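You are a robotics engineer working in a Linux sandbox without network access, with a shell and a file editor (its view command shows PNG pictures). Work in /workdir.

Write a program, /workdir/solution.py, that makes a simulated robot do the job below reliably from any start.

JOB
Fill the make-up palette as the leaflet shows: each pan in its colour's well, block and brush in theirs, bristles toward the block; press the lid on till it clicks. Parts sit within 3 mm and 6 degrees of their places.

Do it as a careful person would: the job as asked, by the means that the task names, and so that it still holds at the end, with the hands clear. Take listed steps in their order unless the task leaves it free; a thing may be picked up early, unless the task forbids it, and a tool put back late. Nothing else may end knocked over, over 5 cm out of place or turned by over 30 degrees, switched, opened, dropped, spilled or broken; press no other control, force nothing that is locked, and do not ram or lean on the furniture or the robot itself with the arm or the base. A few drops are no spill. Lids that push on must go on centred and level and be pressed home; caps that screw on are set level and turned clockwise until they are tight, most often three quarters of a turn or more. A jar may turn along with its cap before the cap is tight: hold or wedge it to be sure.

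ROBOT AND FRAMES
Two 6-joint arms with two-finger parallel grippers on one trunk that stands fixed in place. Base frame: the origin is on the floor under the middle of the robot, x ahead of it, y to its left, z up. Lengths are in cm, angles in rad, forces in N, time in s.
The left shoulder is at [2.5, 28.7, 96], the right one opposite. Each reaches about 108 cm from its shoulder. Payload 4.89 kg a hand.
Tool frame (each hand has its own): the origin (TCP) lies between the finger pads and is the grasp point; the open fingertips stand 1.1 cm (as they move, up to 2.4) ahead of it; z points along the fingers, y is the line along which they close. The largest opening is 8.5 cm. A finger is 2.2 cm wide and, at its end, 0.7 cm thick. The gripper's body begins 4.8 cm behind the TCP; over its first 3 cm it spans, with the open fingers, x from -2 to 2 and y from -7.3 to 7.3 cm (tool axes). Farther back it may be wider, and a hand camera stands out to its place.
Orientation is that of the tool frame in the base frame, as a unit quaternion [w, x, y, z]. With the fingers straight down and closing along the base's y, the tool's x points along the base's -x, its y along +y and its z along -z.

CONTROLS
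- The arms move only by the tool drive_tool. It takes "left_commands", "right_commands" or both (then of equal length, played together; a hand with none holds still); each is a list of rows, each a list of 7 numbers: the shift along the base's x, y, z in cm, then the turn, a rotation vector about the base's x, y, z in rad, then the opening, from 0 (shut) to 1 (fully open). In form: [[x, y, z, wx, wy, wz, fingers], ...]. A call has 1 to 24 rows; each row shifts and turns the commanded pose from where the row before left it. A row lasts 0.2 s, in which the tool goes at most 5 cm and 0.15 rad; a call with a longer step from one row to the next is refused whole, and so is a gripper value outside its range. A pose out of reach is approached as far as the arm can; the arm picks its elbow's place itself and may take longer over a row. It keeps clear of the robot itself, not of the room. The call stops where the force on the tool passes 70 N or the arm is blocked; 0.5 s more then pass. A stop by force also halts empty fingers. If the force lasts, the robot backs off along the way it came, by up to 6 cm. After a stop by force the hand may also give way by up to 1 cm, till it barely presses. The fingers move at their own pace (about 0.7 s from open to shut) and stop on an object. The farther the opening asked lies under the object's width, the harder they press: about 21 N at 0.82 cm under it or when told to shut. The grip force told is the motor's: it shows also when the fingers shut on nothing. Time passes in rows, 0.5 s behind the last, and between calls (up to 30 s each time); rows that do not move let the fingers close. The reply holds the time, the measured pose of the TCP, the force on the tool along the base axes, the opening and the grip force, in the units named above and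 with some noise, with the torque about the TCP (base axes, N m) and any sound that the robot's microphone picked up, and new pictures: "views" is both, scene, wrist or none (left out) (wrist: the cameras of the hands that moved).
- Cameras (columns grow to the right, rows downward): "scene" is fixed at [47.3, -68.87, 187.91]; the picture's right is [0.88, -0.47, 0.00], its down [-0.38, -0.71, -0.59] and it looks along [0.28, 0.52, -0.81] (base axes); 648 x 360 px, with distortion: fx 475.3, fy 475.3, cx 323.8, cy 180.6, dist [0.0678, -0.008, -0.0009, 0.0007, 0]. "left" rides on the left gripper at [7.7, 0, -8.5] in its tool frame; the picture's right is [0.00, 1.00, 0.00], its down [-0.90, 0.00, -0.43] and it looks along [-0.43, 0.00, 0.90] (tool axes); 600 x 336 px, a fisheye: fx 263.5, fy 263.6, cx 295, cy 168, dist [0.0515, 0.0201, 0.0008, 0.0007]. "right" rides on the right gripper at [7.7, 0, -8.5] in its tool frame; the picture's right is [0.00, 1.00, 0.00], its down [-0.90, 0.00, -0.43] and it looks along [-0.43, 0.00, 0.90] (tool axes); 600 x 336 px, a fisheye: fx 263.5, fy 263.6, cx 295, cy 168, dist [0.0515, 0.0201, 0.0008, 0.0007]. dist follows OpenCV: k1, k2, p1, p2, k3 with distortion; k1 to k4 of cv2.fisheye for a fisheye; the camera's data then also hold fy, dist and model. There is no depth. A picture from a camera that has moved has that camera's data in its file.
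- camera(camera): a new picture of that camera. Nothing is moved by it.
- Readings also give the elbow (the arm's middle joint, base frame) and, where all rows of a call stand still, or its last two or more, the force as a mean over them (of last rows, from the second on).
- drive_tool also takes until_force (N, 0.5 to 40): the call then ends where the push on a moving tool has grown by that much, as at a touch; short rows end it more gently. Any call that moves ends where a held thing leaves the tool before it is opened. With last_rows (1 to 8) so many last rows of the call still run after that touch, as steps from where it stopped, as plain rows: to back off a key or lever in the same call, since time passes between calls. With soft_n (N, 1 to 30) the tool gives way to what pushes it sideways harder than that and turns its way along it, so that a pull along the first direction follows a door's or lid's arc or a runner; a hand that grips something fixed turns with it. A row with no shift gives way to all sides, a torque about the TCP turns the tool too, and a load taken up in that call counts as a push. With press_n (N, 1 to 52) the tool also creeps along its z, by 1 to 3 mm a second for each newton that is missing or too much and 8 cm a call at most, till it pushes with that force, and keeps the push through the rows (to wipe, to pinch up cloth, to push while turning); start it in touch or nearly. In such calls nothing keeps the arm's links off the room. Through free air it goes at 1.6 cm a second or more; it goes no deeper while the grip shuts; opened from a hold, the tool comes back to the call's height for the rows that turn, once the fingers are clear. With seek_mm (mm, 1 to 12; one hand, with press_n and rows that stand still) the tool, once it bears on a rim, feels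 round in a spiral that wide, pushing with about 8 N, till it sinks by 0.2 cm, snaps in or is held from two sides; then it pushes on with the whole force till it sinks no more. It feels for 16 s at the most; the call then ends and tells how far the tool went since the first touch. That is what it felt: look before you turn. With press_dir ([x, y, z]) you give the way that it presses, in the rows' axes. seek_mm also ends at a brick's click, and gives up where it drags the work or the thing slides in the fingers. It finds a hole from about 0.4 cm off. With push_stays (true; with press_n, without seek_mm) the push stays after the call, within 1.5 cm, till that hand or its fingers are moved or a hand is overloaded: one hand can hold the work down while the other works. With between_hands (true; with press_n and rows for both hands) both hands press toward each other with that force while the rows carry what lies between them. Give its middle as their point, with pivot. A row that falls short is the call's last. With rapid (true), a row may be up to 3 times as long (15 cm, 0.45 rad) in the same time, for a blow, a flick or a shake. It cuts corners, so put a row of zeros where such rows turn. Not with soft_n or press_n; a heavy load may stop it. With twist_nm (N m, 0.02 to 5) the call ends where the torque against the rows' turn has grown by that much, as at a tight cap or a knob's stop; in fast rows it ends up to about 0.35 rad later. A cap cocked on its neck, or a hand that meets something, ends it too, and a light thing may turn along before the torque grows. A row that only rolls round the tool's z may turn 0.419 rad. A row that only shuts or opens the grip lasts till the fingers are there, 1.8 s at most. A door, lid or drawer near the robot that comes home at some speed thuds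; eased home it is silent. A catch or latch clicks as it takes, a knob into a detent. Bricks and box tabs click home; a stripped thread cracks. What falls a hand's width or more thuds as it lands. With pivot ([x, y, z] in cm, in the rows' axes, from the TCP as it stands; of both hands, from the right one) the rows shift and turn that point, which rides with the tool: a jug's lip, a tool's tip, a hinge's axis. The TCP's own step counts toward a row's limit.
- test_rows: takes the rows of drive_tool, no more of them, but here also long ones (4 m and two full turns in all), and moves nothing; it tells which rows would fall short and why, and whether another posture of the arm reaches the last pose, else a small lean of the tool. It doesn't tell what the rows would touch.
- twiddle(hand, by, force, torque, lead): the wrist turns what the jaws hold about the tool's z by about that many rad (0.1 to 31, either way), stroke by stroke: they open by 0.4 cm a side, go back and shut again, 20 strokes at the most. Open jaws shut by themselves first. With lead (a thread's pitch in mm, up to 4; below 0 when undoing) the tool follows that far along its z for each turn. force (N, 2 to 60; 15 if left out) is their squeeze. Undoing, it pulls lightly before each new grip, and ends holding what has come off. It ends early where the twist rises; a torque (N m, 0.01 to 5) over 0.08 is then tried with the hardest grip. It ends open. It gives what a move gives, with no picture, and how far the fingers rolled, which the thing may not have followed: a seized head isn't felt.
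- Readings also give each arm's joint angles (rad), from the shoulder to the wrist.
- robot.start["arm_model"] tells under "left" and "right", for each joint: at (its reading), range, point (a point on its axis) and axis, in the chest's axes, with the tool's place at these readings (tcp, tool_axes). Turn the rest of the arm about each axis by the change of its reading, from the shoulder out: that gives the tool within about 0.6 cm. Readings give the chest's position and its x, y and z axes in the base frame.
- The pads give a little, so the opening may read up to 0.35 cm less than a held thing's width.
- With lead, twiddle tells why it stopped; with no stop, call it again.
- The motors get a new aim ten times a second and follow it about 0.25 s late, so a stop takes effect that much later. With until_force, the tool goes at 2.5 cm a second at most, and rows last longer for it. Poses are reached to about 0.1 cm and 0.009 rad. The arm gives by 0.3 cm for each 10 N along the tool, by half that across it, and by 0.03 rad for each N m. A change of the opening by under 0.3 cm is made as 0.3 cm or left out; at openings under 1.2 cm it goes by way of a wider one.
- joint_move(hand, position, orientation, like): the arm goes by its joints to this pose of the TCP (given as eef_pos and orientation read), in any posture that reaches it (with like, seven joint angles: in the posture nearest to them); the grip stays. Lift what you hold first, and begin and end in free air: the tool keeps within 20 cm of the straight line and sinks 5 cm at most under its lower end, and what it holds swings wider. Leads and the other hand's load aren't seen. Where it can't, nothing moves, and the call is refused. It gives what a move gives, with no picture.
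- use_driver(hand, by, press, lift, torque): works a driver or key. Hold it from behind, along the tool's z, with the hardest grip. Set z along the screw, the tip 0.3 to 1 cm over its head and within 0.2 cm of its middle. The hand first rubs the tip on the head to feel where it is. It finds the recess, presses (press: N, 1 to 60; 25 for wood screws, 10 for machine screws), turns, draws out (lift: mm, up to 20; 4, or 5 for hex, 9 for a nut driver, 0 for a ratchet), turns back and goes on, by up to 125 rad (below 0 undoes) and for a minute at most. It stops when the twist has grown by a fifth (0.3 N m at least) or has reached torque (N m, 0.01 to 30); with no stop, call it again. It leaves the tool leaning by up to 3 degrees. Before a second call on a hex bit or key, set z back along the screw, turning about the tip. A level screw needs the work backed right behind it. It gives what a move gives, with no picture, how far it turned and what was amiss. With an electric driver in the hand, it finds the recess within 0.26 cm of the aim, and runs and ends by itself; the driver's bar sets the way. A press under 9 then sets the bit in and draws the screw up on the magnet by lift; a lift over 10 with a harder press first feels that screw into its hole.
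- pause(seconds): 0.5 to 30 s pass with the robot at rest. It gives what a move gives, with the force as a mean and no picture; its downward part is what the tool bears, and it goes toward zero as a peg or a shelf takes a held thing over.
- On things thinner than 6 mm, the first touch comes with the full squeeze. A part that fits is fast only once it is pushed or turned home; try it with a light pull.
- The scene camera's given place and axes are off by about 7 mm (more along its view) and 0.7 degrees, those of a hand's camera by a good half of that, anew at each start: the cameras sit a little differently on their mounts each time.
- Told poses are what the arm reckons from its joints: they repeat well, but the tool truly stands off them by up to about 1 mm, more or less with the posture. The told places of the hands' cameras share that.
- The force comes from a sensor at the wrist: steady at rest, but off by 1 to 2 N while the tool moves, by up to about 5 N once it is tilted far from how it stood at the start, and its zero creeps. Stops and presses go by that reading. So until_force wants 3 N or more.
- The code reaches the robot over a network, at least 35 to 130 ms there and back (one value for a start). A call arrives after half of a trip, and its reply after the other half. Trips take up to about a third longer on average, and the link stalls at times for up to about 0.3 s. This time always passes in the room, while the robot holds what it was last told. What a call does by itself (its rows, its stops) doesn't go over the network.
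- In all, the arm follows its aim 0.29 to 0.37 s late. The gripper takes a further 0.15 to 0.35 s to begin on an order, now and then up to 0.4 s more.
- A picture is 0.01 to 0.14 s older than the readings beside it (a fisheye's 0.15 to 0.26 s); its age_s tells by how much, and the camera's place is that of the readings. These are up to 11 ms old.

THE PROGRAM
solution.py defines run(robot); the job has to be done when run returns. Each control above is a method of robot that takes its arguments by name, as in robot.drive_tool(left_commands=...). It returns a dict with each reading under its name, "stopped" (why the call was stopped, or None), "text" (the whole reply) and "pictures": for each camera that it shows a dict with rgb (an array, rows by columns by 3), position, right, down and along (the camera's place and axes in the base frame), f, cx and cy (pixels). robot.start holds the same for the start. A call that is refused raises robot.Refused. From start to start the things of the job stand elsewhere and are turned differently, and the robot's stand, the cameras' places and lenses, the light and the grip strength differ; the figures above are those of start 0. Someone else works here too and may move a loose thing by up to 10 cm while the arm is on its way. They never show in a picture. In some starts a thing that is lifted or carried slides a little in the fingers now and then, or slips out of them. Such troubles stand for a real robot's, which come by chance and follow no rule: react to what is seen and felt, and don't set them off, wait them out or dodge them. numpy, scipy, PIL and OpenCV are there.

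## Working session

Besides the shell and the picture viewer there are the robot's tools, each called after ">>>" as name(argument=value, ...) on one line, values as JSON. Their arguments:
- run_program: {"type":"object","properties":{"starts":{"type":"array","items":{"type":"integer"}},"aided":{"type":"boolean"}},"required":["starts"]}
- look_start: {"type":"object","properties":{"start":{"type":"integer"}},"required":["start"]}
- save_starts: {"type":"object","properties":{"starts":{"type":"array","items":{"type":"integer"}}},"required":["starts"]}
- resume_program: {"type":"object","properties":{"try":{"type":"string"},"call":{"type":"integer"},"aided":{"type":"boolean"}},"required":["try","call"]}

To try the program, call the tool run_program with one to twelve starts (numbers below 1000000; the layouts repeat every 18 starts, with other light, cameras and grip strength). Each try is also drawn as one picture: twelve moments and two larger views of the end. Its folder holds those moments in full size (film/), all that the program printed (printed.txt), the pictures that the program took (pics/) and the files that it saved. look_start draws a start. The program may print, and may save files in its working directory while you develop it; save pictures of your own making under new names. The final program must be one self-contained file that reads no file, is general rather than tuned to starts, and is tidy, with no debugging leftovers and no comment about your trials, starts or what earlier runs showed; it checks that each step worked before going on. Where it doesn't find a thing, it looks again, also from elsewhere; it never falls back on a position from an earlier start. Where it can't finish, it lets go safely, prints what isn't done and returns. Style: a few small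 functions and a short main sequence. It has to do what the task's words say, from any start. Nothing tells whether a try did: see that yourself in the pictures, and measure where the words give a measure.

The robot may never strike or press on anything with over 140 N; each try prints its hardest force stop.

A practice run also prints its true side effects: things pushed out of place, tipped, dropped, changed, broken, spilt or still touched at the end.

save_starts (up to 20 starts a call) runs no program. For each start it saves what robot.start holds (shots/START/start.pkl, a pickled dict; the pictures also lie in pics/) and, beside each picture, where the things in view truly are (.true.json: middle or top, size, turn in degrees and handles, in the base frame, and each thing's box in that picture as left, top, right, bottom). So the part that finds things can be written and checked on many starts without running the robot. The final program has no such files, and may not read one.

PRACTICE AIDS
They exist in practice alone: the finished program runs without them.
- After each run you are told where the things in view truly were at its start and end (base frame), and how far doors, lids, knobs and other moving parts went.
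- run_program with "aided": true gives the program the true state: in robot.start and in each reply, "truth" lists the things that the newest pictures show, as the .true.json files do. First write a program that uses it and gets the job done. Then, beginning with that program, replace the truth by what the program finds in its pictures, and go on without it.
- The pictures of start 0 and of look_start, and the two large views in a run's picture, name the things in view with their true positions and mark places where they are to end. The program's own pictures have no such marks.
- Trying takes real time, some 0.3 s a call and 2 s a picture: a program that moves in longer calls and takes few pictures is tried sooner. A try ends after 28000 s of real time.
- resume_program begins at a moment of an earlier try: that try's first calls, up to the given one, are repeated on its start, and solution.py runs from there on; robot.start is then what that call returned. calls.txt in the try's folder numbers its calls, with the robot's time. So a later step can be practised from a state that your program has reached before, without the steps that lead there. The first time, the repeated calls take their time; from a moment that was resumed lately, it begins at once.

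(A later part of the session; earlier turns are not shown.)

```bash
cd /workdir/src; cat c_scene.py d_arm.py
```

```text
# ---------------------------------------------------------------- the table top

class Scene:
    """Where each thing was last seen, and what is already in its place."""

    def __init__(self):
        self.height, self.poses, self.sightings, self.seated = USUAL_TABLE, {}, {}, set()
        self.spots = np.zeros((0, 3))

    def seat(self, name):
        return self.poses['case'] @ flat(*SEAT[name])

    def missing(self):
        return [name for name in PARTS if name not in self.seated]

    def on_case(self, name):
        """Whether a thing lies on the case, wholly or in part, without being in its place."""
        under = grid(*np.array(SIZE[name][:2]) / 2, 0.5)
        return name in self.poses.keys() - self.seated and self.within(apply(self.poses[name], under), ['case'], -0.2).any()

    def roof(self):
        """A height that nothing but the leaflet stands above."""
        lid = self.poses.get('lid', flat(0, 0, self.height))
        return apply(lid, grid(12, 7.5, 1.5) + (0, 0, HANDLE_TOP))[..., 2].max()

    def off_seat(self, name, pose):
        """How far (cm) and by what angle a pose is from the thing's place."""
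        offset = inverse(self.seat(name)) @ pose
        return np.linalg.norm(offset[:3, 3]), max(abs(wrap(yaw_of(offset), SAME_AFTER[name])), lean_of(offset))

    def within(self, points, names, margin=0.0):
        hit = np.zeros(points.shape[:-1], bool)
        for name in self.poses.keys() & names:
            local = apply(inverse(self.poses[name]), points)
            if name == 'leaflet':
                hit |= (local[..., 0] > 0.5) & (np.abs(local[..., 1]) < LEAFLET_HALF_WIDTH + 0.3 * local[..., 0] - 1)
            else:
                hit |= outside(local, np.array(SIZE[name]) / 2) < margin
        return hit

    def support(self, point):
        """The height of what a part lies on there."""
        for names, rise in ((TRAYS, TRAY_FLOOR), (['lid'], SIZE['lid'][2])):
            if self.within(point, names):
                return self.height + rise
        return self.height

    def obstacles(self, name, points):
        """How far points are from one thing. Heights are better known than places, so they count more."""
        pose = self.seat(name) if name in self.seated else self.poses[name]
        local = apply(inverse(pose), points)
        if name == 'leaflet':
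            front = local[:, 2] * np.tan(np.radians(LEAFLET_LEAN)) - local[:, 0]
            return np.maximum(front, np.abs(local[:, 1]) - LEAFLET_HALF_WIDTH) - 0.3

        def box(half, top, centre=(0, 0)):
            return np.maximum(outside(local, half, centre), 3 * (local[:, 2] - top))

        half, top = np.array(SIZE[name]) / 2, SIZE[name][2]
        if name in TRAYS:
            rim = outside(local, half - 1.5) - 1.5
            wall = np.maximum(np.abs(rim + TRAY_WALL / 2) - TRAY_WALL / 2, 3 * (local[:, 2] - top))
            return np.minimum(wall, box(half, TRAY_FLOOR - 0.1))
        if name == 'case':
            return np.min([box(half, top - 0.15)] + [box(PEG_HALF, PEG_TOP, peg) for peg in PEGS], axis=0)
        if name == 'lid':
            return np.minimum(box(half, top), box(HANDLE_HALF, HANDLE_TOP))
        if name == 'brush':
            return box((BRISTLE_TIP / 2 + half[0] / 2, half[1]), top, (BRISTLE_TIP / 2 - half[0] / 2, 0))
        return box(half, top)

    def clearance(self, points, but=None):
        """The least distance from points to the table or to anything on it, except one thing."""
        gaps = [self.obstacles(name, points).min() for name in self.poses if name != but]
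        return min(gaps + [3 * (points[:, 2].min() - self.height + 0.1)])

    def find_fixtures(self, views):
        """The leaflet, the trays and the bare spots of table where a thing can be put down."""
        case = self.poses['case'][:3, 3]

        def area(shift, half, height, step=0.25):
            points = plane(case + (*shift, 0), half, self.height + height, step)
            return points, self.within(points, ['case'], 0.3)

        self.keep('leaflet', *search_leaflet(views, *area((12, 0), (14, 45), 0)), least=0.25)
        for name, side in zip(TRAYS, (1, -1)):
            score, pose = search_tray(views, *area((-3, 28 * side), (30, 27), 1))
            self.keep(name, score, fit(views, pose, tray_model, (0.8, 0.4, 0.2))[0], least=0.4)
        points, _ = area((-10, 0), (24, 45), 0, 1)
        bare = np.max([(np.abs(warmth(view.colours(points)) - 1.05) < 0.45) & view.sees(points) for view in views], axis=0)
        self.spots = points[::2, ::2][minimum_filter(bare, 11, mode='constant')[::2, ::2]]

    def keep(self, name, score, pose, least):
        log('keep', name, f'{score:.2f}', pstr(pose), terr(name, pose))  # dev
        if score >= least:
            self.poses[name] = pose
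        return score >= least

    def find_lid(self, views):
        """Tells whether one of the views shows the lid lying flat on the table."""
        for view in views:
            (_, _, pose), = candidates([view], view.spot(self.height), (20, 29), ['lid'], self.off_table)
            pose, share = fit([view], pose, lid_model, (1, 0.5, 0.3, 0.15))
            if self.keep('lid', share, pose, least=0.7):
                return True
        return False

    def off_table(self, points):
        return self.within(points, ['leaflet', 'case'])

    def find_fallen(self, views, names):
        """Look for things that lie on the case, at any height and lean, and note those that the views agree on."""
        def skip(points):
            low = points[0, 0, 2] < self.height + 2.7
            return ~self.within(points, ['case'], 12 if names == ['lid'] else 2) | self.within(points, self.seated, -0.8) & low

        sightings = [sighting for rise in np.arange(0.4, 2.9, 0.4)
                     for sighting in candidates(views, self.poses['case'][:3, 3] + (0, 0, rise), (19, 19), names, skip)]
        found = []
        for name, score, pose in sorted(sightings, key=lambda sighting: -sighting[1])[:6 * len(names)]:
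            if score > 0.2 and name not in found:
                reaches = (1.2, 0.8) * (name == 'lid') + (0.6, 0.4, 0.2, 0.1)
                pose, share = fit(views, pose, MODEL[name], reaches, UNROLLED if name == 'brush' else SPACE)
                coloured = name == 'lid' or sum(shows(view, pose, name) for view in views) >= 2
                if coloured and share > 0.3: log(' fallen', name, f'{score:.2f} {share:.2f}', pstr(pose), terr(name, pose))  # dev
                if coloured and share > (0.4 if name == 'brush' else 0.6):
                    self.poses[name] = pose
                    found.append(name)

    def rest(self, name, view, pose):
        """Slide a pose along the line of sight until the part lies on what is beneath it."""
        point = apply(pose, (0, 0, mark(name)))
        ray = (view.eye() - point) / (view.eye() - point)[2]
        return flat(*ray * (self.support(point) - pose[2, 3])) @ pose

    def find_parts(self, views, half, names):
        """Note where the views show these parts, up to `half` from their middles. Gives the scores of those shown."""
        sighted = {name: [] for name in names}
        for view in views:
            for name, score, pose in candidates([view], view.spot(self.height + TRAY_FLOOR / 2), half, names, self.off_table):
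                if score > 0.15:
                    reaches = (0.7,) * (name == 'brush') + (0.4, 0.2, 0.1)
                    pose, share = fit([view], self.rest(name, view, pose), MODEL[name], reaches)
                    known = name in self.poses and distance(pose, self.poses[name]) < 1.5
                    sighted[name].append((score * share * plainness(view, pose, name) + 0.15 * known, view, pose))
        found = {}
        for name, sightings in sighted.items():
            score, _, pose = max(sightings, key=lambda sighting: sighting[0], default=(0, 0, 0))
            if score > (0.35 if name in self.poses or name == 'white' else 0.2):
                self.note(name, pose, [view for _, view, other in sightings if distance(other, pose) < 1.5])
                found[name] = score
            log(' part', name, f'{score:.2f}', *((pstr(self.poses[name]), terr(name, self.poses[name])) if name in found else ('-',)))  # dev
            DEV['score'] = {**DEV.get('score', {}), name: score}  # dev
        return found

    def follow(self, name, view):
        """Refit a thing to a picture. Tells whether it is still about where it was."""
        model = case_model(self.seated) if name == 'case' else MODEL[name]
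        pose, share = fit([view], self.poses[name], model, (0.8, 0.4, 0.2, 0.1))
        log(' follow', name, f'{share:.2f}', mstr(inverse(self.poses[name]) @ pose), terr(name, pose))  # dev
        found = share > {'lid': 0.55, 'brush': 0.4}.get(name, 0.7) and (name not in PARTS or shows(view, pose, name))
        if found:
            self.poses[name] = pose
        return found

    def sits(self, name, views):
        """Whether pictures show a part in its place. Where a pale part's edges aren't clear, what was felt counts."""
        doubt = LEVEL if len(views) == 1 else UNROLLED if name == 'brush' else SPACE
        pose, share = fit(views, self.seat(name), MODEL[name], (0.4, 0.2, 0.1), doubt)
        off, angle = self.off_seat(name, pose)
        log(' sits', name, f'{share:.2f} {off:.2f} {angle:.1f}', [int(shows(v, self.seat(name), name)) for v in views], mstr(inverse(self.seat(name)) @ pose), terr(name, self.seat(name)))  # dev
        close = off < {'block': 0.5, 'brush': 0.25}.get(name, 0.33) and angle < 6.5
        placed = close if share > 0.6 else name in self.seated - {'brush'}
        return placed and any(shows(view, self.seat(name), name) for view in views)

    def note(self, name, pose, views):
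        """Fit a part to these views and to earlier ones; two of them tell whether it lies flat."""
        earlier = self.sightings.get(name, []) if name in self.poses and distance(pose, self.poses[name]) < 1.5 else []
        self.sightings[name] = (earlier + views)[-3:]
        self.poses[name] = pose
        if len(self.sightings[name]) > 1:
            free, share = fit(self.sightings[name], pose, MODEL[name], (0.6, 0.4, 0.2, 0.1), SPACE)
            if share > 0.8 and name != 'brush' and (lean_of(free) > 12 or abs(free[2, 3] - pose[2, 3]) > 0.6):
                self.poses[name] = free

    def forget(self, name):
        self.poses.pop(name, None)
        self.sightings.pop(name, None)
        self.seated.discard(name)


def plainness(view, pose, name):
    """The share of a pan's or the block's top that has one colour; an empty well has a dot in it."""
    if name == 'brush':
        return 1
    if name in PANS and colour_name(face_colour(view, pose, SIZE[name][2])) != name:
        return 0
    face = np.log(view.colours(apply(pose, grid(*[0.36 * SIZE[name][0]] * 2, 0.1) + (0, 0, SIZE[name][2]))))
    return np.mean(np.abs(face - np.median(face, axis=(0, 1))).max(-1) < 0.33) ** 2


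def shows(view, pose, name):
    """Whether a picture has the part's colours at this pose; for the brush, a dark handle and a warm tuft."""
    if name == 'brush':
        handle, tuft = view.colours(apply(pose, [(-1.5, 0, 1), (BRISTLE_TIP - 0.8, 0, 0.8)]))
        return handle.mean() < 0.65 and warmth(handle) < 0.7 < warmth(tuft)
    return plainness(view, pose, name) > 0.68 and likeness(face_colour(view, pose, SIZE[name][2]), name) > 0.08
# ------------------------------------------------------------------- the arms

DOWN = turn('y', 180)
FULL_OPENING = 8.52
HEADROOM = 1.25


class Trouble(Exception):
    """A step didn't work as meant."""


def tool_axes(yaw, tilt, roll=0):
    """Fingers down; tilted, they point along `yaw` and the camera sinks."""
    return turn('ZYX', (yaw, -tilt, roll)) @ DOWN


@cache
def hand_points(gap):
    """Points on the fingers, the knuckles, the body and the camera, in the tool frame."""
    tip, sides = tip_length(gap), (-1, 1)
    fingers = [(x, side * (gap / 2 + share * thick), tip - back)
               for back, thick in ((0, 0.7), (0.4, 0.8), (0.8, 0.9), (1.4, 1.1), (3, 1.7), (4.5, 3.2))
               for x in np.linspace(-1.1, 1.1, 5) for share in (0, 0.5, 1) for side in sides]
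    knuckles = [(2 * x, side * (6.35 + 0.11 * gap), z) for x in sides for side in sides for z in (-5.5, -7.8)]
    body = [(4.2 * np.cos(a), 4.2 * np.sin(a), z) for a in np.arange(8) * np.pi / 4 for z in (-7, -14, -22)]
    camera = [(x, y, -7.3) for x in (6, 9.5) for y in (-2, 0, 2)]
    return np.array(fingers + knuckles + body + camera)


def raised(pose, by):
    return flat(0, 0, by) @ pose


class Arm:
    def __init__(self, robot, side, scene):
        self.robot, self.side, self.scene = robot, side, scene
        self.reading, self.opening, self.partner = robot.start, 1.0, None
        self.mount, self.white, self.clicked = np.eye(4), 200, False
        self.camera = inverse(self.pose()) @ View(robot.start['pictures'][side]).told
        model = robot.start['arm_model'][side]
        points, axes = np.array(model['point']), np.array(model['axis'])

        def link(one, other, axis):
            return np.linalg.norm(np.cross(points[one] - points[other], axes[axis]))

        self.shoulder = points[0] + robot.start['chest position']
        self.span, self.wrist = link(3, 1, 1) + link(4, 3, 1), link(5, 6, 6)
        self.offset, self.hand = (points[5] - points[0]) @ axes[1], abs((model['tcp'] - points[5]) @ axes[6])
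        self.outward = 1 if side == 'left' else -1

    def pose(self):
        w, x, y, z = self.reading[self.side + '_orientation']
        return frame(self.reading[self.side + '_eef_pos'], Rotation.from_quat((x, y, z, w)).as_matrix())

    def gap(self):
        return self.reading[self.side + '_finger_gap']

    def holds(self, width):
        return width - 0.7 < self.gap() < width + 0.25 and self.reading[self.side + '_finger_force'] > 1

    def heading(self, pose):
        x, y, _ = pose[:3, 3] - self.hand * pose[:3, 2] - self.shoulder
        return np.degrees(np.arctan2(y, x) - np.arcsin(self.offset / max(np.hypot(x, y), 20)))

    def reaches(self, pose):
        """Whether the arm gets there without stretching out fully or winding up its wrist."""
        heading = self.heading(pose)
        elbow_axis = np.array([-np.sin(np.radians(heading)), np.cos(np.radians(heading)), 0])
        wrist = np.cross(pose[:3, 2], elbow_axis)
        wrist /= np.linalg.norm(wrist)
        arm = pose[:3, 3] - self.hand * pose[:3, 2] - self.wrist * wrist - self.offset * elbow_axis - self.shoulder
        return np.linalg.norm(arm) < self.span - 1.3 and abs(wrap(yaw_of(pose @ frame(axes=DOWN)) - heading)) < 150

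    def angles(self, pose):
        """Yaw, tilt and roll, with the yaw counted the way that the wrist winds."""
        yaw, pitch, roll = Rotation.from_matrix(pose[:3, :3] @ DOWN).as_euler('ZYX', degrees=True)
        return np.array([self.heading(pose) + wrap(yaw - self.heading(pose)), -pitch, roll])

    def line(self, start, end, step=4.5):
        """Poses from one to another, a row apart."""
        first, last = (np.r_[pose[:3, 3], self.angles(pose)] for pose in (start, end))
        count = int(max(np.linalg.norm((last - first)[:3]) / step, np.linalg.norm((last - first)[3:]) / 7.5)) + 1
        return [frame(row[:3], tool_axes(*row[3:])) for row in np.linspace(first, last, count + 1)[1:]]

    def drive(self, poses, rest=0, picture=False, **options):
        """Go through poses, a row each, then stand for `rest` rows. Gives why it stopped early, or None."""
        rows = []
        for before, after in zip([self.pose()] + poses, poses):
            spin = Rotation.from_matrix(after[:3, :3] @ before[:3, :3].T).as_rotvec()
            rows.append([*(after - before)[:3, 3].tolist(), *spin.tolist(), self.opening])
        rows += [[0, 0, 0, 0, 0, 0, self.opening]] * rest
        for first in range(0, len(rows), 24):
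            if picture and first + 24 >= len(rows):
                options['views'] = 'wrist'
            try:
                self.reading = self.robot.drive_tool(**{self.side + '_commands': rows[first:first + 24]}, **options)
            except self.robot.Refused as refusal:
                raise Trouble(f'the {self.side} hand refused a move: {refusal}') from refusal
            self.clicked |= any(sound in str(self.reading.get('heard')) for sound in ('click', 'snap'))
            if self.reading['stopped']:
                return self.reading['stopped']

    def set_gap(self, gap):
        self.opening = float(min(gap / FULL_OPENING, 1))
        self.drive([], rest=1)

    def view(self):
        return View(self.reading['pictures'][self.side], self.mount, self.white, self.pose(), self.gap())

    def lifted(self, pose, height):
        """The pose, raised if need be until the hand is that far above all things."""
        lowest = apply(pose, hand_points(self.gap()))[:, 2].min()
        return raised(pose, max(self.scene.roof() + height - lowest, 0))

    def route(self, goal, height):
        """Up, across and down; nearer to the robot where the leaflet is in the way."""
        start, hand = self.pose(), hand_points(max(self.gap(), self.opening * FULL_OPENING))
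        ends = [self.lifted(pose, height) for pose in (start, goal)]
        for back in (0, 6, 12, 18):
            corners = [start, ends[0]] + [flat(-back, 0, 0) @ pose for pose in ends] + [ends[1], goal]
            poses = [pose for one, other in zip(corners, corners[1:]) if not np.allclose(one, other)
                     for pose in self.line(one, other)]
            points = np.vstack([apply(pose, hand) for pose in poses + [goal]])
            clear = 'leaflet' not in self.scene.poses or self.scene.obstacles('leaflet', points).min() > 0
            if clear and all(self.reaches(pose) for pose in poses[1:-1]):
                break
        return poses

    def go(self, goal, height=HEADROOM, picture=False):
        self.partner.park()
        return self.travel(goal, height, picture)

    def travel(self, goal, height=HEADROOM, picture=False):
        """Go to a pose over everything on the table and check that the hand got there."""
        for _ in range(2):
            stopped = self.drive(self.route(goal, height), rest=3 * picture, picture=picture)
            if stopped:
                raise Trouble(f'the {self.side} hand was stopped: {stopped}')
            error = inverse(goal) @ self.pose()
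            if np.linalg.norm(error[:3, 3]) < 0.5 and np.linalg.norm(error[:3, :3] - np.eye(3)) < 0.06:
                return self.view() if picture else None
            log('short', self.side, mstr(error), self.angles(goal).round(), goal[:3, 3].round(1))  # dev
        raise Trouble(f'the {self.side} hand fell short')

    def vantage(self, point, away, yaw=0, tilt=0):
        """A free pose from which the camera looks at a point, as near to this yaw and tilt as there is."""
        hand = hand_points(FULL_OPENING)
        choices = itertools.product(range(-60, 61, 15), range(0, 50, 5), (0, 3, 6, 10))
        for swing, more, farther in sorted(choices, key=lambda choice: abs(choice[0]) / 2 + choice[1] + 2 * choice[2]):
            axes = tool_axes(yaw + swing, tilt + more)
            pose = frame(point - axes @ apply(self.camera, (0, 0, away + farther)), axes)
            points = apply(pose, hand)
            if self.reaches(pose) and points[:, 2].min() > self.scene.height + 4.2 and self.scene.clearance(points) > 1:
                return pose
        raise Trouble(f'the {self.side} hand has no view of {np.round(point[:2])}')

    def look(self, point, away, yaw=0, tilt=0):
        self.opening = 1.0
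        return self.go(self.vantage(np.asarray(point), away, yaw, tilt), picture=True)

    def park(self):
        goal = frame((48, 42 * self.outward, self.scene.height + 22), tool_axes(0, 0))
        if distance(self.pose(), goal) > 3:
            self.travel(goal)

    def lower(self, goal, force, step):
        """Move slowly to a pose. Tells whether the hand met something first."""
        return bool(self.drive(self.line(self.pose(), goal, step), until_force=force))

    def rub(self, over, inner, outer):
        """From a touch, press lightly and go round a spiral about a pose, so that a held thing finds its opening."""
        centre = raised(over, self.pose()[2, 3] - over[2, 3] - 0.12)
        radii = np.sqrt(np.linspace(inner ** 2, outer ** 2, round(440 * (outer ** 2 - inner ** 2)) + 2))
        self.drive([centre] + [frame(turn('z', 4500 * r)[:, 0] * r) @ centre for r in radii] + [centre])
```

```bash
cd /workdir/src; cat e_plan.py; cat dev.py
```

```text
# ------------------------------------------------------------------- planning

# `tool` is the tool in the thing's frame once it is held, `skew` how the thing turns as the fingers shut,
# `deeper` how much farther down the fingers should go if nothing stops them.
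Grip = namedtuple('Grip', 'tool skew width opening deeper cost')
Stance = namedtuple('Stance', 'cost arm grip pose')
Move = namedtuple('Move', 'cost arm name grip source target final')
HOVER = 3.2


def make_grips(yaw, centre, height, width, cost, twist=0, roll=0):
    """One way to hold a thing, at all tilts. The fingertips' lowest corner is at `height`."""
    spread = width / np.cos(np.radians(twist)) + 2.2 * abs(np.tan(np.radians(twist))) + 0.02 * abs(roll)
    deeper = 0.25 * (0.8 < height < 1)
    height += (spread / 2 + 0.7) * abs(np.sin(np.radians(roll)))
    skew = frame((*centre, 0.6), turn('ZX', (twist, roll))) @ flat(-centre[0], -centre[1], -0.6)
    for tilt, play in itertools.product(range(0, 41, 5), (0.9, 0.5)):
        axes, corner = tool_axes(0, tilt), np.array([0.026 * tilt - 1.1, 0, height])
        tool = flat(*centre, 0, yaw) @ frame(corner - axes @ (1.1, 0, tip_length(width)), axes)
        strain = 0.02 * tilt + 0.05 * max(tilt - 20, 0) + 1.5 * (play < 0.8) + 0.06 * abs(twist) + 0.15 * abs(roll)
        yield Grip(tool, skew, width, spread + play, deeper, cost + strain)


@cache
def grips(name, final):
    """The ways to hold a thing, easiest first; with `final`, those fit to set it into its place."""
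    width = SIZE[name][1]
    if name == 'lid':
        ways = [(0, (0, 0), 2.6, 2 * HANDLE_HALF[1], 0)]
    elif name == 'brush' and final:
        ways = [(yaw, (0.43, 0), 0.2, width, 0) for yaw in (0, 180)]
    elif name == 'brush':
        ways = [(yaw, (along, 0), 0.2, width, 0.3 * abs(along), twist, roll) for yaw in (0, 180)
                for along in np.arange(-2, 3) * 0.65 for twist in (-35, -20, 0, 20, 35) for roll in (-15, 0, 15)]
        ways += [(yaw, (along, 0), 0.9, width, 3 + abs(along)) for yaw in (0, 180) for along in (-1.3, 0, 1.3)]
        ways += [(yaw, (1.1, aside), 0.2, BRISTLE_TIP + 2.5, 6) for yaw in (90, -90) for aside in (-0.5, 0, 0.5)]
    elif final:
        ways = [(0, (0, 0), 0.58, width, 0), (0, (0, 0), 0.95, width, 4 if name in PANS else 1.5)]
    else:
        ways = [(0, (along, 0), height, width, 2 * abs(along) + 4 * (height > 0.9), twist)
                for along in (-0.7, 0, 0.7) for height in (0.3, 0.95) for twist in (-20, 0, 20)]
    return sorted((grip for way in ways for grip in make_grips(*way)), key=lambda grip: grip.cost)


def variants(name, pose):
    return [pose @ flat(0, 0, 0, yaw) for yaw in range(0, 360, SAME_AFTER[name])]


def cheapest(options):
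    return min(filter(None, options), key=lambda option: option.cost, default=None)


def finger_room(scene, name, tool, grip, opening):
    """The hand's least distance from other things, with the fingers open and shut."""
    return scene.clearance(apply(tool, np.vstack([hand_points(opening), hand_points(grip.width)])), but=name)


def stance(arm, name, pose, grip, taking, banned=()):
    """How the arm best takes the thing at a pose with this grip, or lets it go there."""
    options = []
    for variant in variants(name, pose):
        tool = variant @ grip.skew @ grip.tool if taking else variant @ grip.tool
        tried = any(np.abs(tool - other).max() < 0.2 for other in banned)
        if not tried and arm.reaches(tool) and arm.reaches(raised(tool, HOVER)):
            room = finger_room(arm.scene, name, tool, grip, grip.opening if taking else grip.width + 0.5)
            if room > 0.05:
                winding = abs(arm.angles(tool)[0] - arm.heading(tool)) / 200
                options.append(Stance(6 * max(0.5 - room, 0) + winding, arm, grip, variant))
    return cheapest(options)


def direct(name, pose, endings, banned=()):
    """The best single move from a pose into the thing's place."""
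    best = None
    for end in endings:
        if not best or end.cost + end.grip.cost < best.cost:
            start = stance(end.arm, name, pose, end.grip, True, banned)
            if start:
                move = Move(end.grip.cost + start.cost + end.cost, end.arm, name, end.grip, start.pose, end.pose, True)
                best = cheapest([best, move])
    return best


def bare_poses(arms, name):
    """Where a thing can be put down with room all round: the lid by the case, a part where both arms reach well."""
    scene, yaw = arms[0].scene, yaw_of(arms[0].scene.seat(name))
    if name == 'lid':
        under, wanted, anchors, turns = apply(flat(0, 0, 0, yaw), grid(12, 7.5, 1.5)), 2.5, [scene.poses['case'][:3, 3]], [0]
    else:
        under, wanted, anchors, turns = np.zeros(3), 6, [arm.shoulder for arm in arms], range(0, SAME_AFTER[name], 30)
    points = scene.spots[:, None] + under.reshape(-1, 3)
    room = np.min([scene.obstacles(other, points.reshape(-1, 3)) for other in scene.poses if other != name], axis=0)
    stretch = np.max([np.linalg.norm(scene.spots[:, :2] - anchor[:2], axis=1) for anchor in anchors], axis=0)
    spot = scene.spots[np.argmin(stretch + 12 * np.maximum(wanted - room.reshape(points.shape[:2]).min(1), 0))]
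    return [flat(*spot, yaw + more) for more in turns]


def relay(arms, name, endings, banned):
    """The best move to a bare spot from where a second move ends in the thing's place."""
    scene, stops, best = arms[0].scene, bare_poses(arms, name), None
    onward = [1.5 + getattr(direct(name, stop, endings), 'cost', 20) for stop in stops]
    for grip, arm in itertools.product(grips(name, False), arms):
        if best and grip.cost + min(onward) > best.cost:
            break
        start = stance(arm, name, scene.poses[name], grip, True, banned)
        for stop, later in zip(stops, onward):
            end = start and stance(arm, name, stop, grip, False)
            if end:
                cost = grip.cost + start.cost + end.cost + later
                best = cheapest([best, Move(cost, arm, name, grip, start.pose, end.pose, False)])
    return best


def plan(arms, name, banned):
    """The next move of a thing: into its place, or to a spot from where that is easier."""
    scene = arms[0].scene
    endings = [end for grip in grips(name, True) for arm in arms if (end := stance(arm, name, scene.seat(name), grip, False))]
    lies_flat = lean_of(scene.poses[name]) < 12 and not scene.on_case(name)
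    best = direct(name, scene.poses[name], endings, banned) if lies_flat else None
    easiest = min((end.cost + end.grip.cost for end in endings), default=0)
    if not best or best.cost > easiest + 2 and name != 'lid':
        best = cheapest([best, relay(arms, name, endings, banned)])
    if not best:
        raise Trouble(f'no way to take the {name}')
    return best
import pickle, traceback
DEV = {'t': 0, 'n': 0, 'truth': {}, 'out': []}
np.set_printoptions(suppress=True, linewidth=200)
def mstr(m): return f"{m[:3,3].round(2)} {np.degrees(Rotation.from_matrix(m[:3,:3]).as_rotvec()).round(1)}"
def pstr(p): return f"{p[:3,3].round(2)} yaw {yaw_of(p):.1f} lean {lean_of(p):.0f}"
def log(*a):
    line = f"{DEV['n']:3d} {DEV['t']:4.0f}s " + ' '.join(map(str, a))
    if DEV.get('live'): open('log.txt', 'a').write(line + '\n')
    elif not DEV.get('quiet'): print(line)
def desc(m):
    a = m.arm.angles(m.source @ m.grip.skew @ m.grip.tool); b = m.arm.angles(m.target @ m.grip.tool)
    return f"{m.arm.side[0].upper()}{a[1]:.0f}/{a[0]:.0f}>{b[0]:.0f}c{m.cost:.1f}" + ('w' if m.grip.width > 5 else '') + (f'[tw{yaw_of(m.grip.skew):.0f} ro{lean_of(m.grip.skew):.0f}]' if not np.allclose(m.grip.skew, np.eye(4)) else '') + ('' if m.final else ' relay')
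def terr(name, pose):
    t = DEV['truth'].get(name)
    if not t or name == 'leaflet': return ''
    mid = apply(pose, (1.1 * (name == 'brush'), 0, 0 if name in ('lid', 'case') else SIZE[name][2] / 2))
    e = mid - t['centre']
    if name in ('lid', 'case'): e[2] = pose[2, 3] - t['foot_top_z'][0]
    return f"E{e.round(2)} {wrap(yaw_of(pose) - t['yaw'] - 90 * (name == 'brush'), SAME_AFTER.get(name, 180)):.0f}" + (f" tilt{t['tilt']}" if t['tilt'] else '')
class Recorder:
    def __init__(s, robot):
        s.robot, s.start, s.Refused = robot, robot.start, robot.Refused
        DEV['live'] = type(robot).__name__ != 'Replay'
        s.note('start', {}, robot.start)
    def note(s, name, kw, r):
        DEV['t'] = r.get('time_s', DEV['t'])
        for t in r.get('truth') or []:
            DEV['truth'][t['name'].replace(' pan', '').replace('palette ', '').replace('blending ', '').replace('lip ', '').replace(' refill', '')] = t
        if DEV['live']:
            slim = {**r, 'pictures': {k: {**p, 'rgb': None} for k, p in (r.get('pictures') or {}).items()}}
            pickle.dump((name, kw, slim), open('calls.pkl', 'ab'))
    def __getattr__(s, name):
        def call(**kw):
            r = getattr(s.robot, name)(**kw); DEV['n'] += 1; s.note(name, kw, r)
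            if r.get('heard'): log('HEARD', r['heard'])
            return r
        return call

DROPS = dict(red=.3, purple=.3, teal=.4, green=.8, brush=1, block=.7, lid=1); DEV['abort'] = 14
def sabotage(move, goal):
    """practice only: let the thing fall at some point over the case"""
    arm, scene = move.arm, move.arm.scene
    if not move.final or not DROPS.get(move.name): return
    rng = DEV.setdefault('rng', np.random.default_rng(int(abs(scene.poses['case'][0, 3]) * 1e4)))
    if rng.random() > DROPS.pop(move.name): return
    arm.partner.park()
    poses = arm.route(goal, HEADROOM + 1.5 * (move.name == 'lid'))
    over = [i for i, p in enumerate(poses) if scene.within(p[:3, 3], ['case', 'lid'], 8 if move.name == 'lid' else 1.5) and i > 1]
    k = rng.choice(over); rows = []
    poses = [arm.pose()] + poses[:k + 2]
    for i, (before, after) in enumerate(zip(poses, poses[1:])):
        spin = Rotation.from_matrix(after[:3, :3] @ before[:3, :3].T).as_rotvec()
        rows.append([*(after - before)[:3, 3].tolist(), *spin.tolist(), arm.opening if i < k - 1 else (move.grip.width + 0.6) / FULL_OPENING])
    log('NOTE drop', move.name, k, len(poses))
    for i in range(0, len(rows), 24): arm.reading = arm.robot.drive_tool(**{arm.side + '_commands': rows[i:i + 24]})
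    arm.opening = rows[-1][6]
    check_hold(move)
```

```bash
cd /workdir/src; cat f_steps.py
```

```text
# ---------------------------------------------------------------------- looking

def middle(pose):
    return pose[:3, 3].copy()


def locate_case(robot, arm):
    """Find the case from afar, then from close by."""
    scene = arm.scene
    table = plane((85, 5), (30, 45), scene.height + PLATE_TOP, 0.3)
    score, pose = search_case(View(robot.camera(camera='scene')['pictures']['scene']), table, range(-180, 180, 3))
    for centre in [middle(pose)] * int(score > 0.45) + [(80, y, scene.height) for y in (10, -10, 30)]:
        view = arm.look(centre, 26)
        score, pose = search_case(view, plane(centre, (26, 26), scene.height + PLATE_TOP, 0.25), range(-180, 180, 3))
        pose, share = fit([view], pose, case_model(), (0.8, 0.5, 0.3, 0.2), SPACE)
        log('case', f'{score:.2f} {share:.2f}', pstr(pose), terr('case', pose))  # dev
        if share > 0.7:
            scene.poses['case'] = flat(*middle(pose), yaw_of(pose))
            scene.height = pose[2, 3]
            return
    raise Trouble('the case is not to be seen')


def feel_height(arms):
    """Touch the case's plate between its wells, which tells the table's height."""
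    scene = arms[0].scene
    spot = apply(scene.poses['case'], (-2.8, 2.2 * np.sign(np.sin(np.radians(yaw_of(scene.poses['case'])))), PLATE_TOP))
    for arm, grip in itertools.product(arms, make_grips(0, (0, 0), 0, 0, 0)):
        high, low = (raised(flat(*spot) @ grip.tool, by) for by in (3, -2.5))
        if arm.reaches(high) and arm.reaches(low):
            arm.opening = 0.0
            arm.go(high)
            felt = arm.lower(low, 4, 0.15)
            arm.drive([], rest=2)
            height = apply(arm.pose(), hand_points(0))[:, 2].min() - PLATE_TOP
            log('height', height, scene.height, arm.side, arm.angles(low).round(), arm.reading[arm.side + '_contact_force'])  # dev
            arm.drive([raised(arm.pose(), 3)])
            if felt and height < scene.height + 2.5:
                scene.height = scene.poses['case'][2, 3] = height
                return
            break
    raise Trouble('the case was not felt where it was seen')


def overlook(arm, closely=False):
    """Pictures of this arm's side of the table."""
    spots = ((-16, 20), (-3, 20), (8, 20), (8, 35), (-3, 36), (-16, 35)) if closely else ((-12, 27), (5, 27))
    views = []
    for ahead, aside in spots:
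        with suppress(Trouble):
            point = middle(arm.scene.poses['case']) + (ahead, aside * arm.outward, 0)
            views.append(arm.look(point, *((18, 0, 15) if closely else (27,))))
    return views


def tune_camera(arm, views):
    """Learn how the hand's camera sits, and the colour of the light, from these and more pictures of the empty case."""
    scene, close = arm.scene, []
    for yaw, tilt in ((-50, 0), (0, 25), (50, 0), (25, 15), (-25, 15), (0, 0)):
        close.append(arm.look(middle(scene.poses['case']), 20, yaw * arm.outward, tilt))
        if len(close) >= 3:
            mount, case, agreeing = calibrate(views + close, scene.poses['case'])
            log('mount', arm.side, mstr(mount), pstr(case), terr('case', case), len(agreeing))  # dev
            if len(agreeing) >= 4 and close[-1] in agreeing:
                arm.mount, scene.poses['case'] = mount, case
                arm.white = plate_colour([view for view in close if view in agreeing], case)
                for view in views:
                    view.white = arm.white
                return
    raise Trouble(f'the {arm.side} camera could not be tuned')


def front_view(arm):
    return arm.look(middle(arm.scene.poses['case']) - (17, 0, 0), 27)


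def set_up(robot, arms):
    """Measure the table and the cameras against the case and find all things; begin anew if the case is moved."""
    scene = arms[0].scene
    for _ in range(5):
        try:
            locate_case(robot, arms[0])
            feel_height(arms)
            views = []
            for arm in arms:
                side = overlook(arm)
                tune_camera(arm, side)
                views += side
            views.insert(0, front_view(arms[0]))
            scene.find_fixtures(views)
            scene.find_lid(views)
            scene.find_parts(views, (20, 29), PARTS)
            return
        except Trouble as trouble:
            print(f'Once more: {trouble}.')
            log('TROUBLE', trouble)  # dev
    raise Trouble('the table could not be measured')


def find_case(arm):
    """Look at the case from above, and around for it if it has been moved. Gives the last view."""
    scene = arm.scene
    for away in (22, 30, 24, 33, 22):
        last = scene.poses['case']
        view = arm.look(middle(last), away)
        if scene.follow('case', view):
            return view
        around = plane(middle(last), (28, 28), scene.height + PLATE_TOP, 0.25)
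        score, pose = search_case(view, around, yaw_of(last) + np.arange(-60, 61, 2))
        log('case', f'{score:.2f}', pstr(pose), terr('case', pose))  # dev
        if score > 0.3:
            scene.poses['case'] = pose
    raise Trouble('the case is not to be seen')


def circle_case(arm):
    """Pictures of the case from three sides, matched to each other."""
    scene = arm.scene
    views = [find_case(arm)]
    case = scene.poses['case']
    for yaw in (-50, 50):
        view = arm.look(middle(case), 22, yaw, 10)
        if not scene.follow('case', view):
            raise Trouble('the case is not where it was')
        view.mount = inverse(view.told) @ case @ inverse(scene.poses['case']) @ view.told @ view.mount
        views.append(view)
        scene.poses['case'] = case
    return views


def survey(arms, closely):
    """Look over the whole table anew: which parts sit in the case, and where everything else lies."""
    scene = arms[0].scene
    around = circle_case(arms[0])
    views = [front_view(arms[0])] + around + overlook(arms[0], closely) + overlook(arms[1], closely)
    scene.find_fixtures(views)
    if not scene.find_lid(views):
        scene.find_fallen(views[:4], ['lid'])
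    if not scene.on_case('lid'):
        scene.seated = {name for name in PARTS if scene.sits(name, around)}
        for name in scene.missing():
            scene.forget(name)
        scores = scene.find_parts(views, (20, 29), scene.missing())
        scene.find_fallen(around, [name for name in scene.missing() if scores.get(name, 0) < 0.5])


# ------------------------------------------------------------ taking and placing

def nearest(name, pose, other):
    """Of the poses that look alike, the one most like another."""
    return min(variants(name, pose), key=lambda variant: np.abs(variant - other)[:3, :3].sum())


def aim(move):
    """Hover over the thing and look at it closely. Gives its pose, or None if the grip no longer fits."""
    arm, name, grip, scene = move.arm, move.name, move.grip, move.arm.scene
    arm.opening = min(grip.opening / FULL_OPENING, 1)
    view = arm.go(raised(move.source @ grip.skew @ grip.tool, HOVER), picture=True)
    near = [other for other in scene.missing()
            if other in scene.poses and distance(scene.poses[other], move.source) < 6 and not scene.on_case(other)]
    if name not in scene.find_parts([view], (11, 11), near) and not scene.follow(name, view):
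        raise Trouble(f'the {name} is not where it was')
    source = nearest(name, scene.poses[name], move.source)
    room = finger_room(scene, name, source @ grip.skew @ grip.tool, grip, grip.opening)
    change = np.abs(source - move.source)
    log(' aim', mstr(inverse(move.source) @ source), f'room {room:.2f}')  # dev
    return source if room > 0 and change.max() < 0.8 and change[:3, :3].max() < 0.2 else None


def take(move, source, banned):
    """Go down round the thing and shut the fingers. Gives its pose in the tool's frame."""
    arm, grip = move.arm, move.grip
    tool = source @ grip.skew @ grip.tool
    arm.drive(arm.line(arm.pose(), raised(tool, 1.5), 1), rest=1)
    arm.lower(raised(tool, -grip.deeper), 4, 0.25)
    log(' down', mstr(inverse(tool) @ arm.pose()), bool(arm.reading['stopped']), arm.reading[arm.side + '_contact_force'])  # dev
    if arm.pose()[2, 3] < tool[2, 3] + 0.25:
        arm.set_gap(grip.width - 0.9)
        log(' gap', arm.gap(), arm.reading[arm.side + '_finger_force'], arm.reading[arm.side + '_contact_force'])  # dev
        if arm.holds(grip.width):
            held = inverse(grip.tool)
            held[[0, 2], 3] = (inverse(arm.pose()) @ source @ grip.skew)[[0, 2], 3]
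            return held
        arm.set_gap(grip.opening)
    banned.append(tool)
    arm.drive([raised(arm.pose(), HOVER)])
    raise Trouble(f'the fingers did not get round the {move.name}')


def in_hand(view, name, held):
    """The thing's pose in the tool's frame; it may have slid along the pads or turned between them."""
    doubt = IN_FINGERS * (1, 1, 8 if name == 'lid' else 1, 1, 1, 1)
    pose, share = fit([view], view.tool @ held, held_model(name), (0.5, 0.3, 0.15, 0.1), doubt)
    log(' held', f'{share:.2f}', mstr(inverse(view.tool @ held) @ pose), terr(name, pose), 'gap', view.gap)  # dev
    return inverse(view.tool) @ pose if share > 0.5 else held


def check_hold(move):
    if not move.arm.holds(move.grip.width):
        raise Trouble(f'the {move.name} slipped out')


def touch_down(move, tool, start=None):
    """Lower the held thing till it meets something. Gives how far above a pose of the tool that was."""
    arm = move.arm
    if start:
        arm.drive(arm.line(arm.pose(), raised(tool, start), 1), rest=1)
    check_hold(move)
    arm.lower(raised(tool, -1), 4, 0.12)
    log(' in', mstr(flat(*-tool[:3, 3]) @ arm.pose() @ frame(axes=tool[:3, :3].T)), bool(arm.reading['stopped']), arm.reading[arm.side + '_contact_force'])  # dev
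    check_hold(move)
    return arm.pose()[2, 3] - tool[2, 3]


def sink(move, tool):
    """Where the held thing rests on a rim, feel for the opening. Tells whether it is all the way down."""
    if move.arm.pose()[2, 3] - tool[2, 3] < RIM[move.name] - 0.28:
        return True
    for spiral in ((0.04, 0.2), (0.16, 0.35)):
        move.arm.rub(tool, *spiral)
        if touch_down(move, tool) < RIM[move.name] - 0.16:
            return True
    return False


def insert(move, view, target, held):
    """Lower the held thing into its place. Gives whether it went in, and how it is thought to hang.

    One picture can't tell a slide down the pads from one along them; the height of the first touch does.
    """
    name = move.name
    tool = target @ inverse(in_hand(view, name, held))
    short = touch_down(move, tool, RIM[name] + 0.7)
    slide = short - (0.05 if name == 'brush' and short < 0.6 else RIM[name])
    if 0.12 < slide < 0.6:
        held = inverse(view.tool) @ raised(view.tool @ held, -slide)
        tool = target @ inverse(in_hand(view, name, held))
        touch_down(move, tool, RIM[name] + 0.4)
    return sink(move, tool) and (name != 'lid' or press_home(move.arm, tool)), held


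def set_down(move, held):
    """Carry the thing over its target, look at both, and lower it. Gives the target."""
    arm, name, scene, target = move.arm, move.name, move.arm.scene, move.target
    for _ in range(3):
        sabotage(move, raised(target @ inverse(held), HOVER))  # dev
        view = arm.go(raised(target @ inverse(held), HOVER), HEADROOM + 1.5 * (name == 'lid'), picture=True)
        check_hold(move)
        if not move.final:
            down = touch_down(move, target @ inverse(in_hand(view, name, held)), 1.2) < 0.9
        elif scene.follow('case', view):
            target, arm.clicked = nearest(name, scene.seat(name), target), False
            down, held = insert(move, view, target, held)
        else:
            raise Trouble('the case is not where it was')
        if down:
            return target
    raise Trouble(f'the {name} does not go in')


def press_home(arm, tool):
    """Press the lid down till it clicks."""
    for force in (25, 38):
        arm.lower(raised(tool, -2), force, 0.15)
        log(' press', mstr(flat(*-tool[:3, 3]) @ arm.pose() @ frame(axes=tool[:3, :3].T)), arm.clicked, arm.reading[arm.side + '_contact_force'])  # dev
        if arm.clicked:
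            return True
    return False


def let_go(arm, grip):
    arm.set_gap(grip.width + 0.5)
    arm.drive(arm.line(arm.pose(), raised(arm.pose(), HOVER), 1.2), rest=3, picture=True)
    return arm.view()


def put_back(move, tool):
    """Lay what the hand still holds down where it was taken from, or else right below."""
    arm = move.arm
    if arm.holds(move.grip.width):
        with suppress(Trouble):
            arm.go(raised(tool, HOVER))
        arm.lower(raised(arm.pose(), -8), 4, 0.25)
    let_go(arm, move.grip)


def shift(arms, name, banned):
    """Make the thing's next move: into its place, or to where it is easier to take."""
    scene = arms[0].scene
    if name not in scene.poses:
        raise Trouble(f'the {name} is not to be seen')
    move = plan(arms, name, banned)
    log('MOVE', name, desc(move))  # dev
    source = aim(move)
    if source is None:
        return
    held = take(move, source, banned)
    scene.forget(name)
    taken_at = move.arm.pose()
    try:
        scene.poses[name] = set_down(move, held)
    except Trouble:
        put_back(move, taken_at)
        scene.poses[name] = source
        raise
    view = let_go(move.arm, move.grip)
    if move.final:
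        scene.seated.add(name)
        if name != 'lid' and not (scene.follow('case', view) and scene.sits(name, [view])):
            raise Trouble(f'the {name} does not sit in its place')


def next_thing(scene, failures):
    """First whatever has fallen on the case, uppermost first; then the leaflet's order. What keeps failing waits."""
    def urgency(name):
        return failures[name] // 4, -scene.poses[name][2, 3] if scene.on_case(name) else 0

    return 'lid' if scene.on_case('lid') else min(scene.missing() or ['lid'], key=urgency)


def check_filled(arm):
    views = circle_case(arm)
    amiss = [name for name in PARTS if not arm.scene.sits(name, views)]
    if amiss:
        raise Trouble(f'not in place: {", ".join(amiss)}')


def fill(arms):
    """Move one thing after another. After any trouble the whole table is looked over."""
    scene, banned, failures, troubled = arms[0].scene, defaultdict(list), Counter(), False
    for _ in range(120):
        name = next_thing(scene, failures)
        if 'lid' in scene.seated or failures[name] >= 8:
            return
        if sum(failures.values()) >= DEV.get('abort', 9): return log('NOTE abort')  # dev
        try:
            if troubled or name not in scene.poses:
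                survey(arms, closely=failures[name] % 2 == 0)
                name, troubled = next_thing(scene, failures), False
            elif name == 'lid' and not scene.on_case('lid'):
                check_filled(arms[0])
            shift(arms, name, banned[name])
        except Trouble as trouble:
            print(f'Once more: {trouble}.')
            log('TROUBLE', trouble)  # dev
            failures[name] += 1
            troubled = True


def run(robot):
    robot = Recorder(robot)  # dev
    scene = Scene()
    arms = [Arm(robot, side, scene) for side in ('left', 'right')]
    arms[0].partner, arms[1].partner = arms[1], arms[0]
    try:
        set_up(robot, arms)
        fill(arms)
    except Trouble as trouble:
        print(f'Stopped: {trouble}.')
    except Exception:  # dev
        log(traceback.format_exc()); print(traceback.format_exc())  # dev
    for arm in arms:
        with suppress(Trouble):
            arm.park()
    undone = [name for name in PARTS + ['lid'] if name not in scene.seated]
    print('Not in place: ' + ', '.join(undone) if undone else 'The palette is filled and shut.')
```

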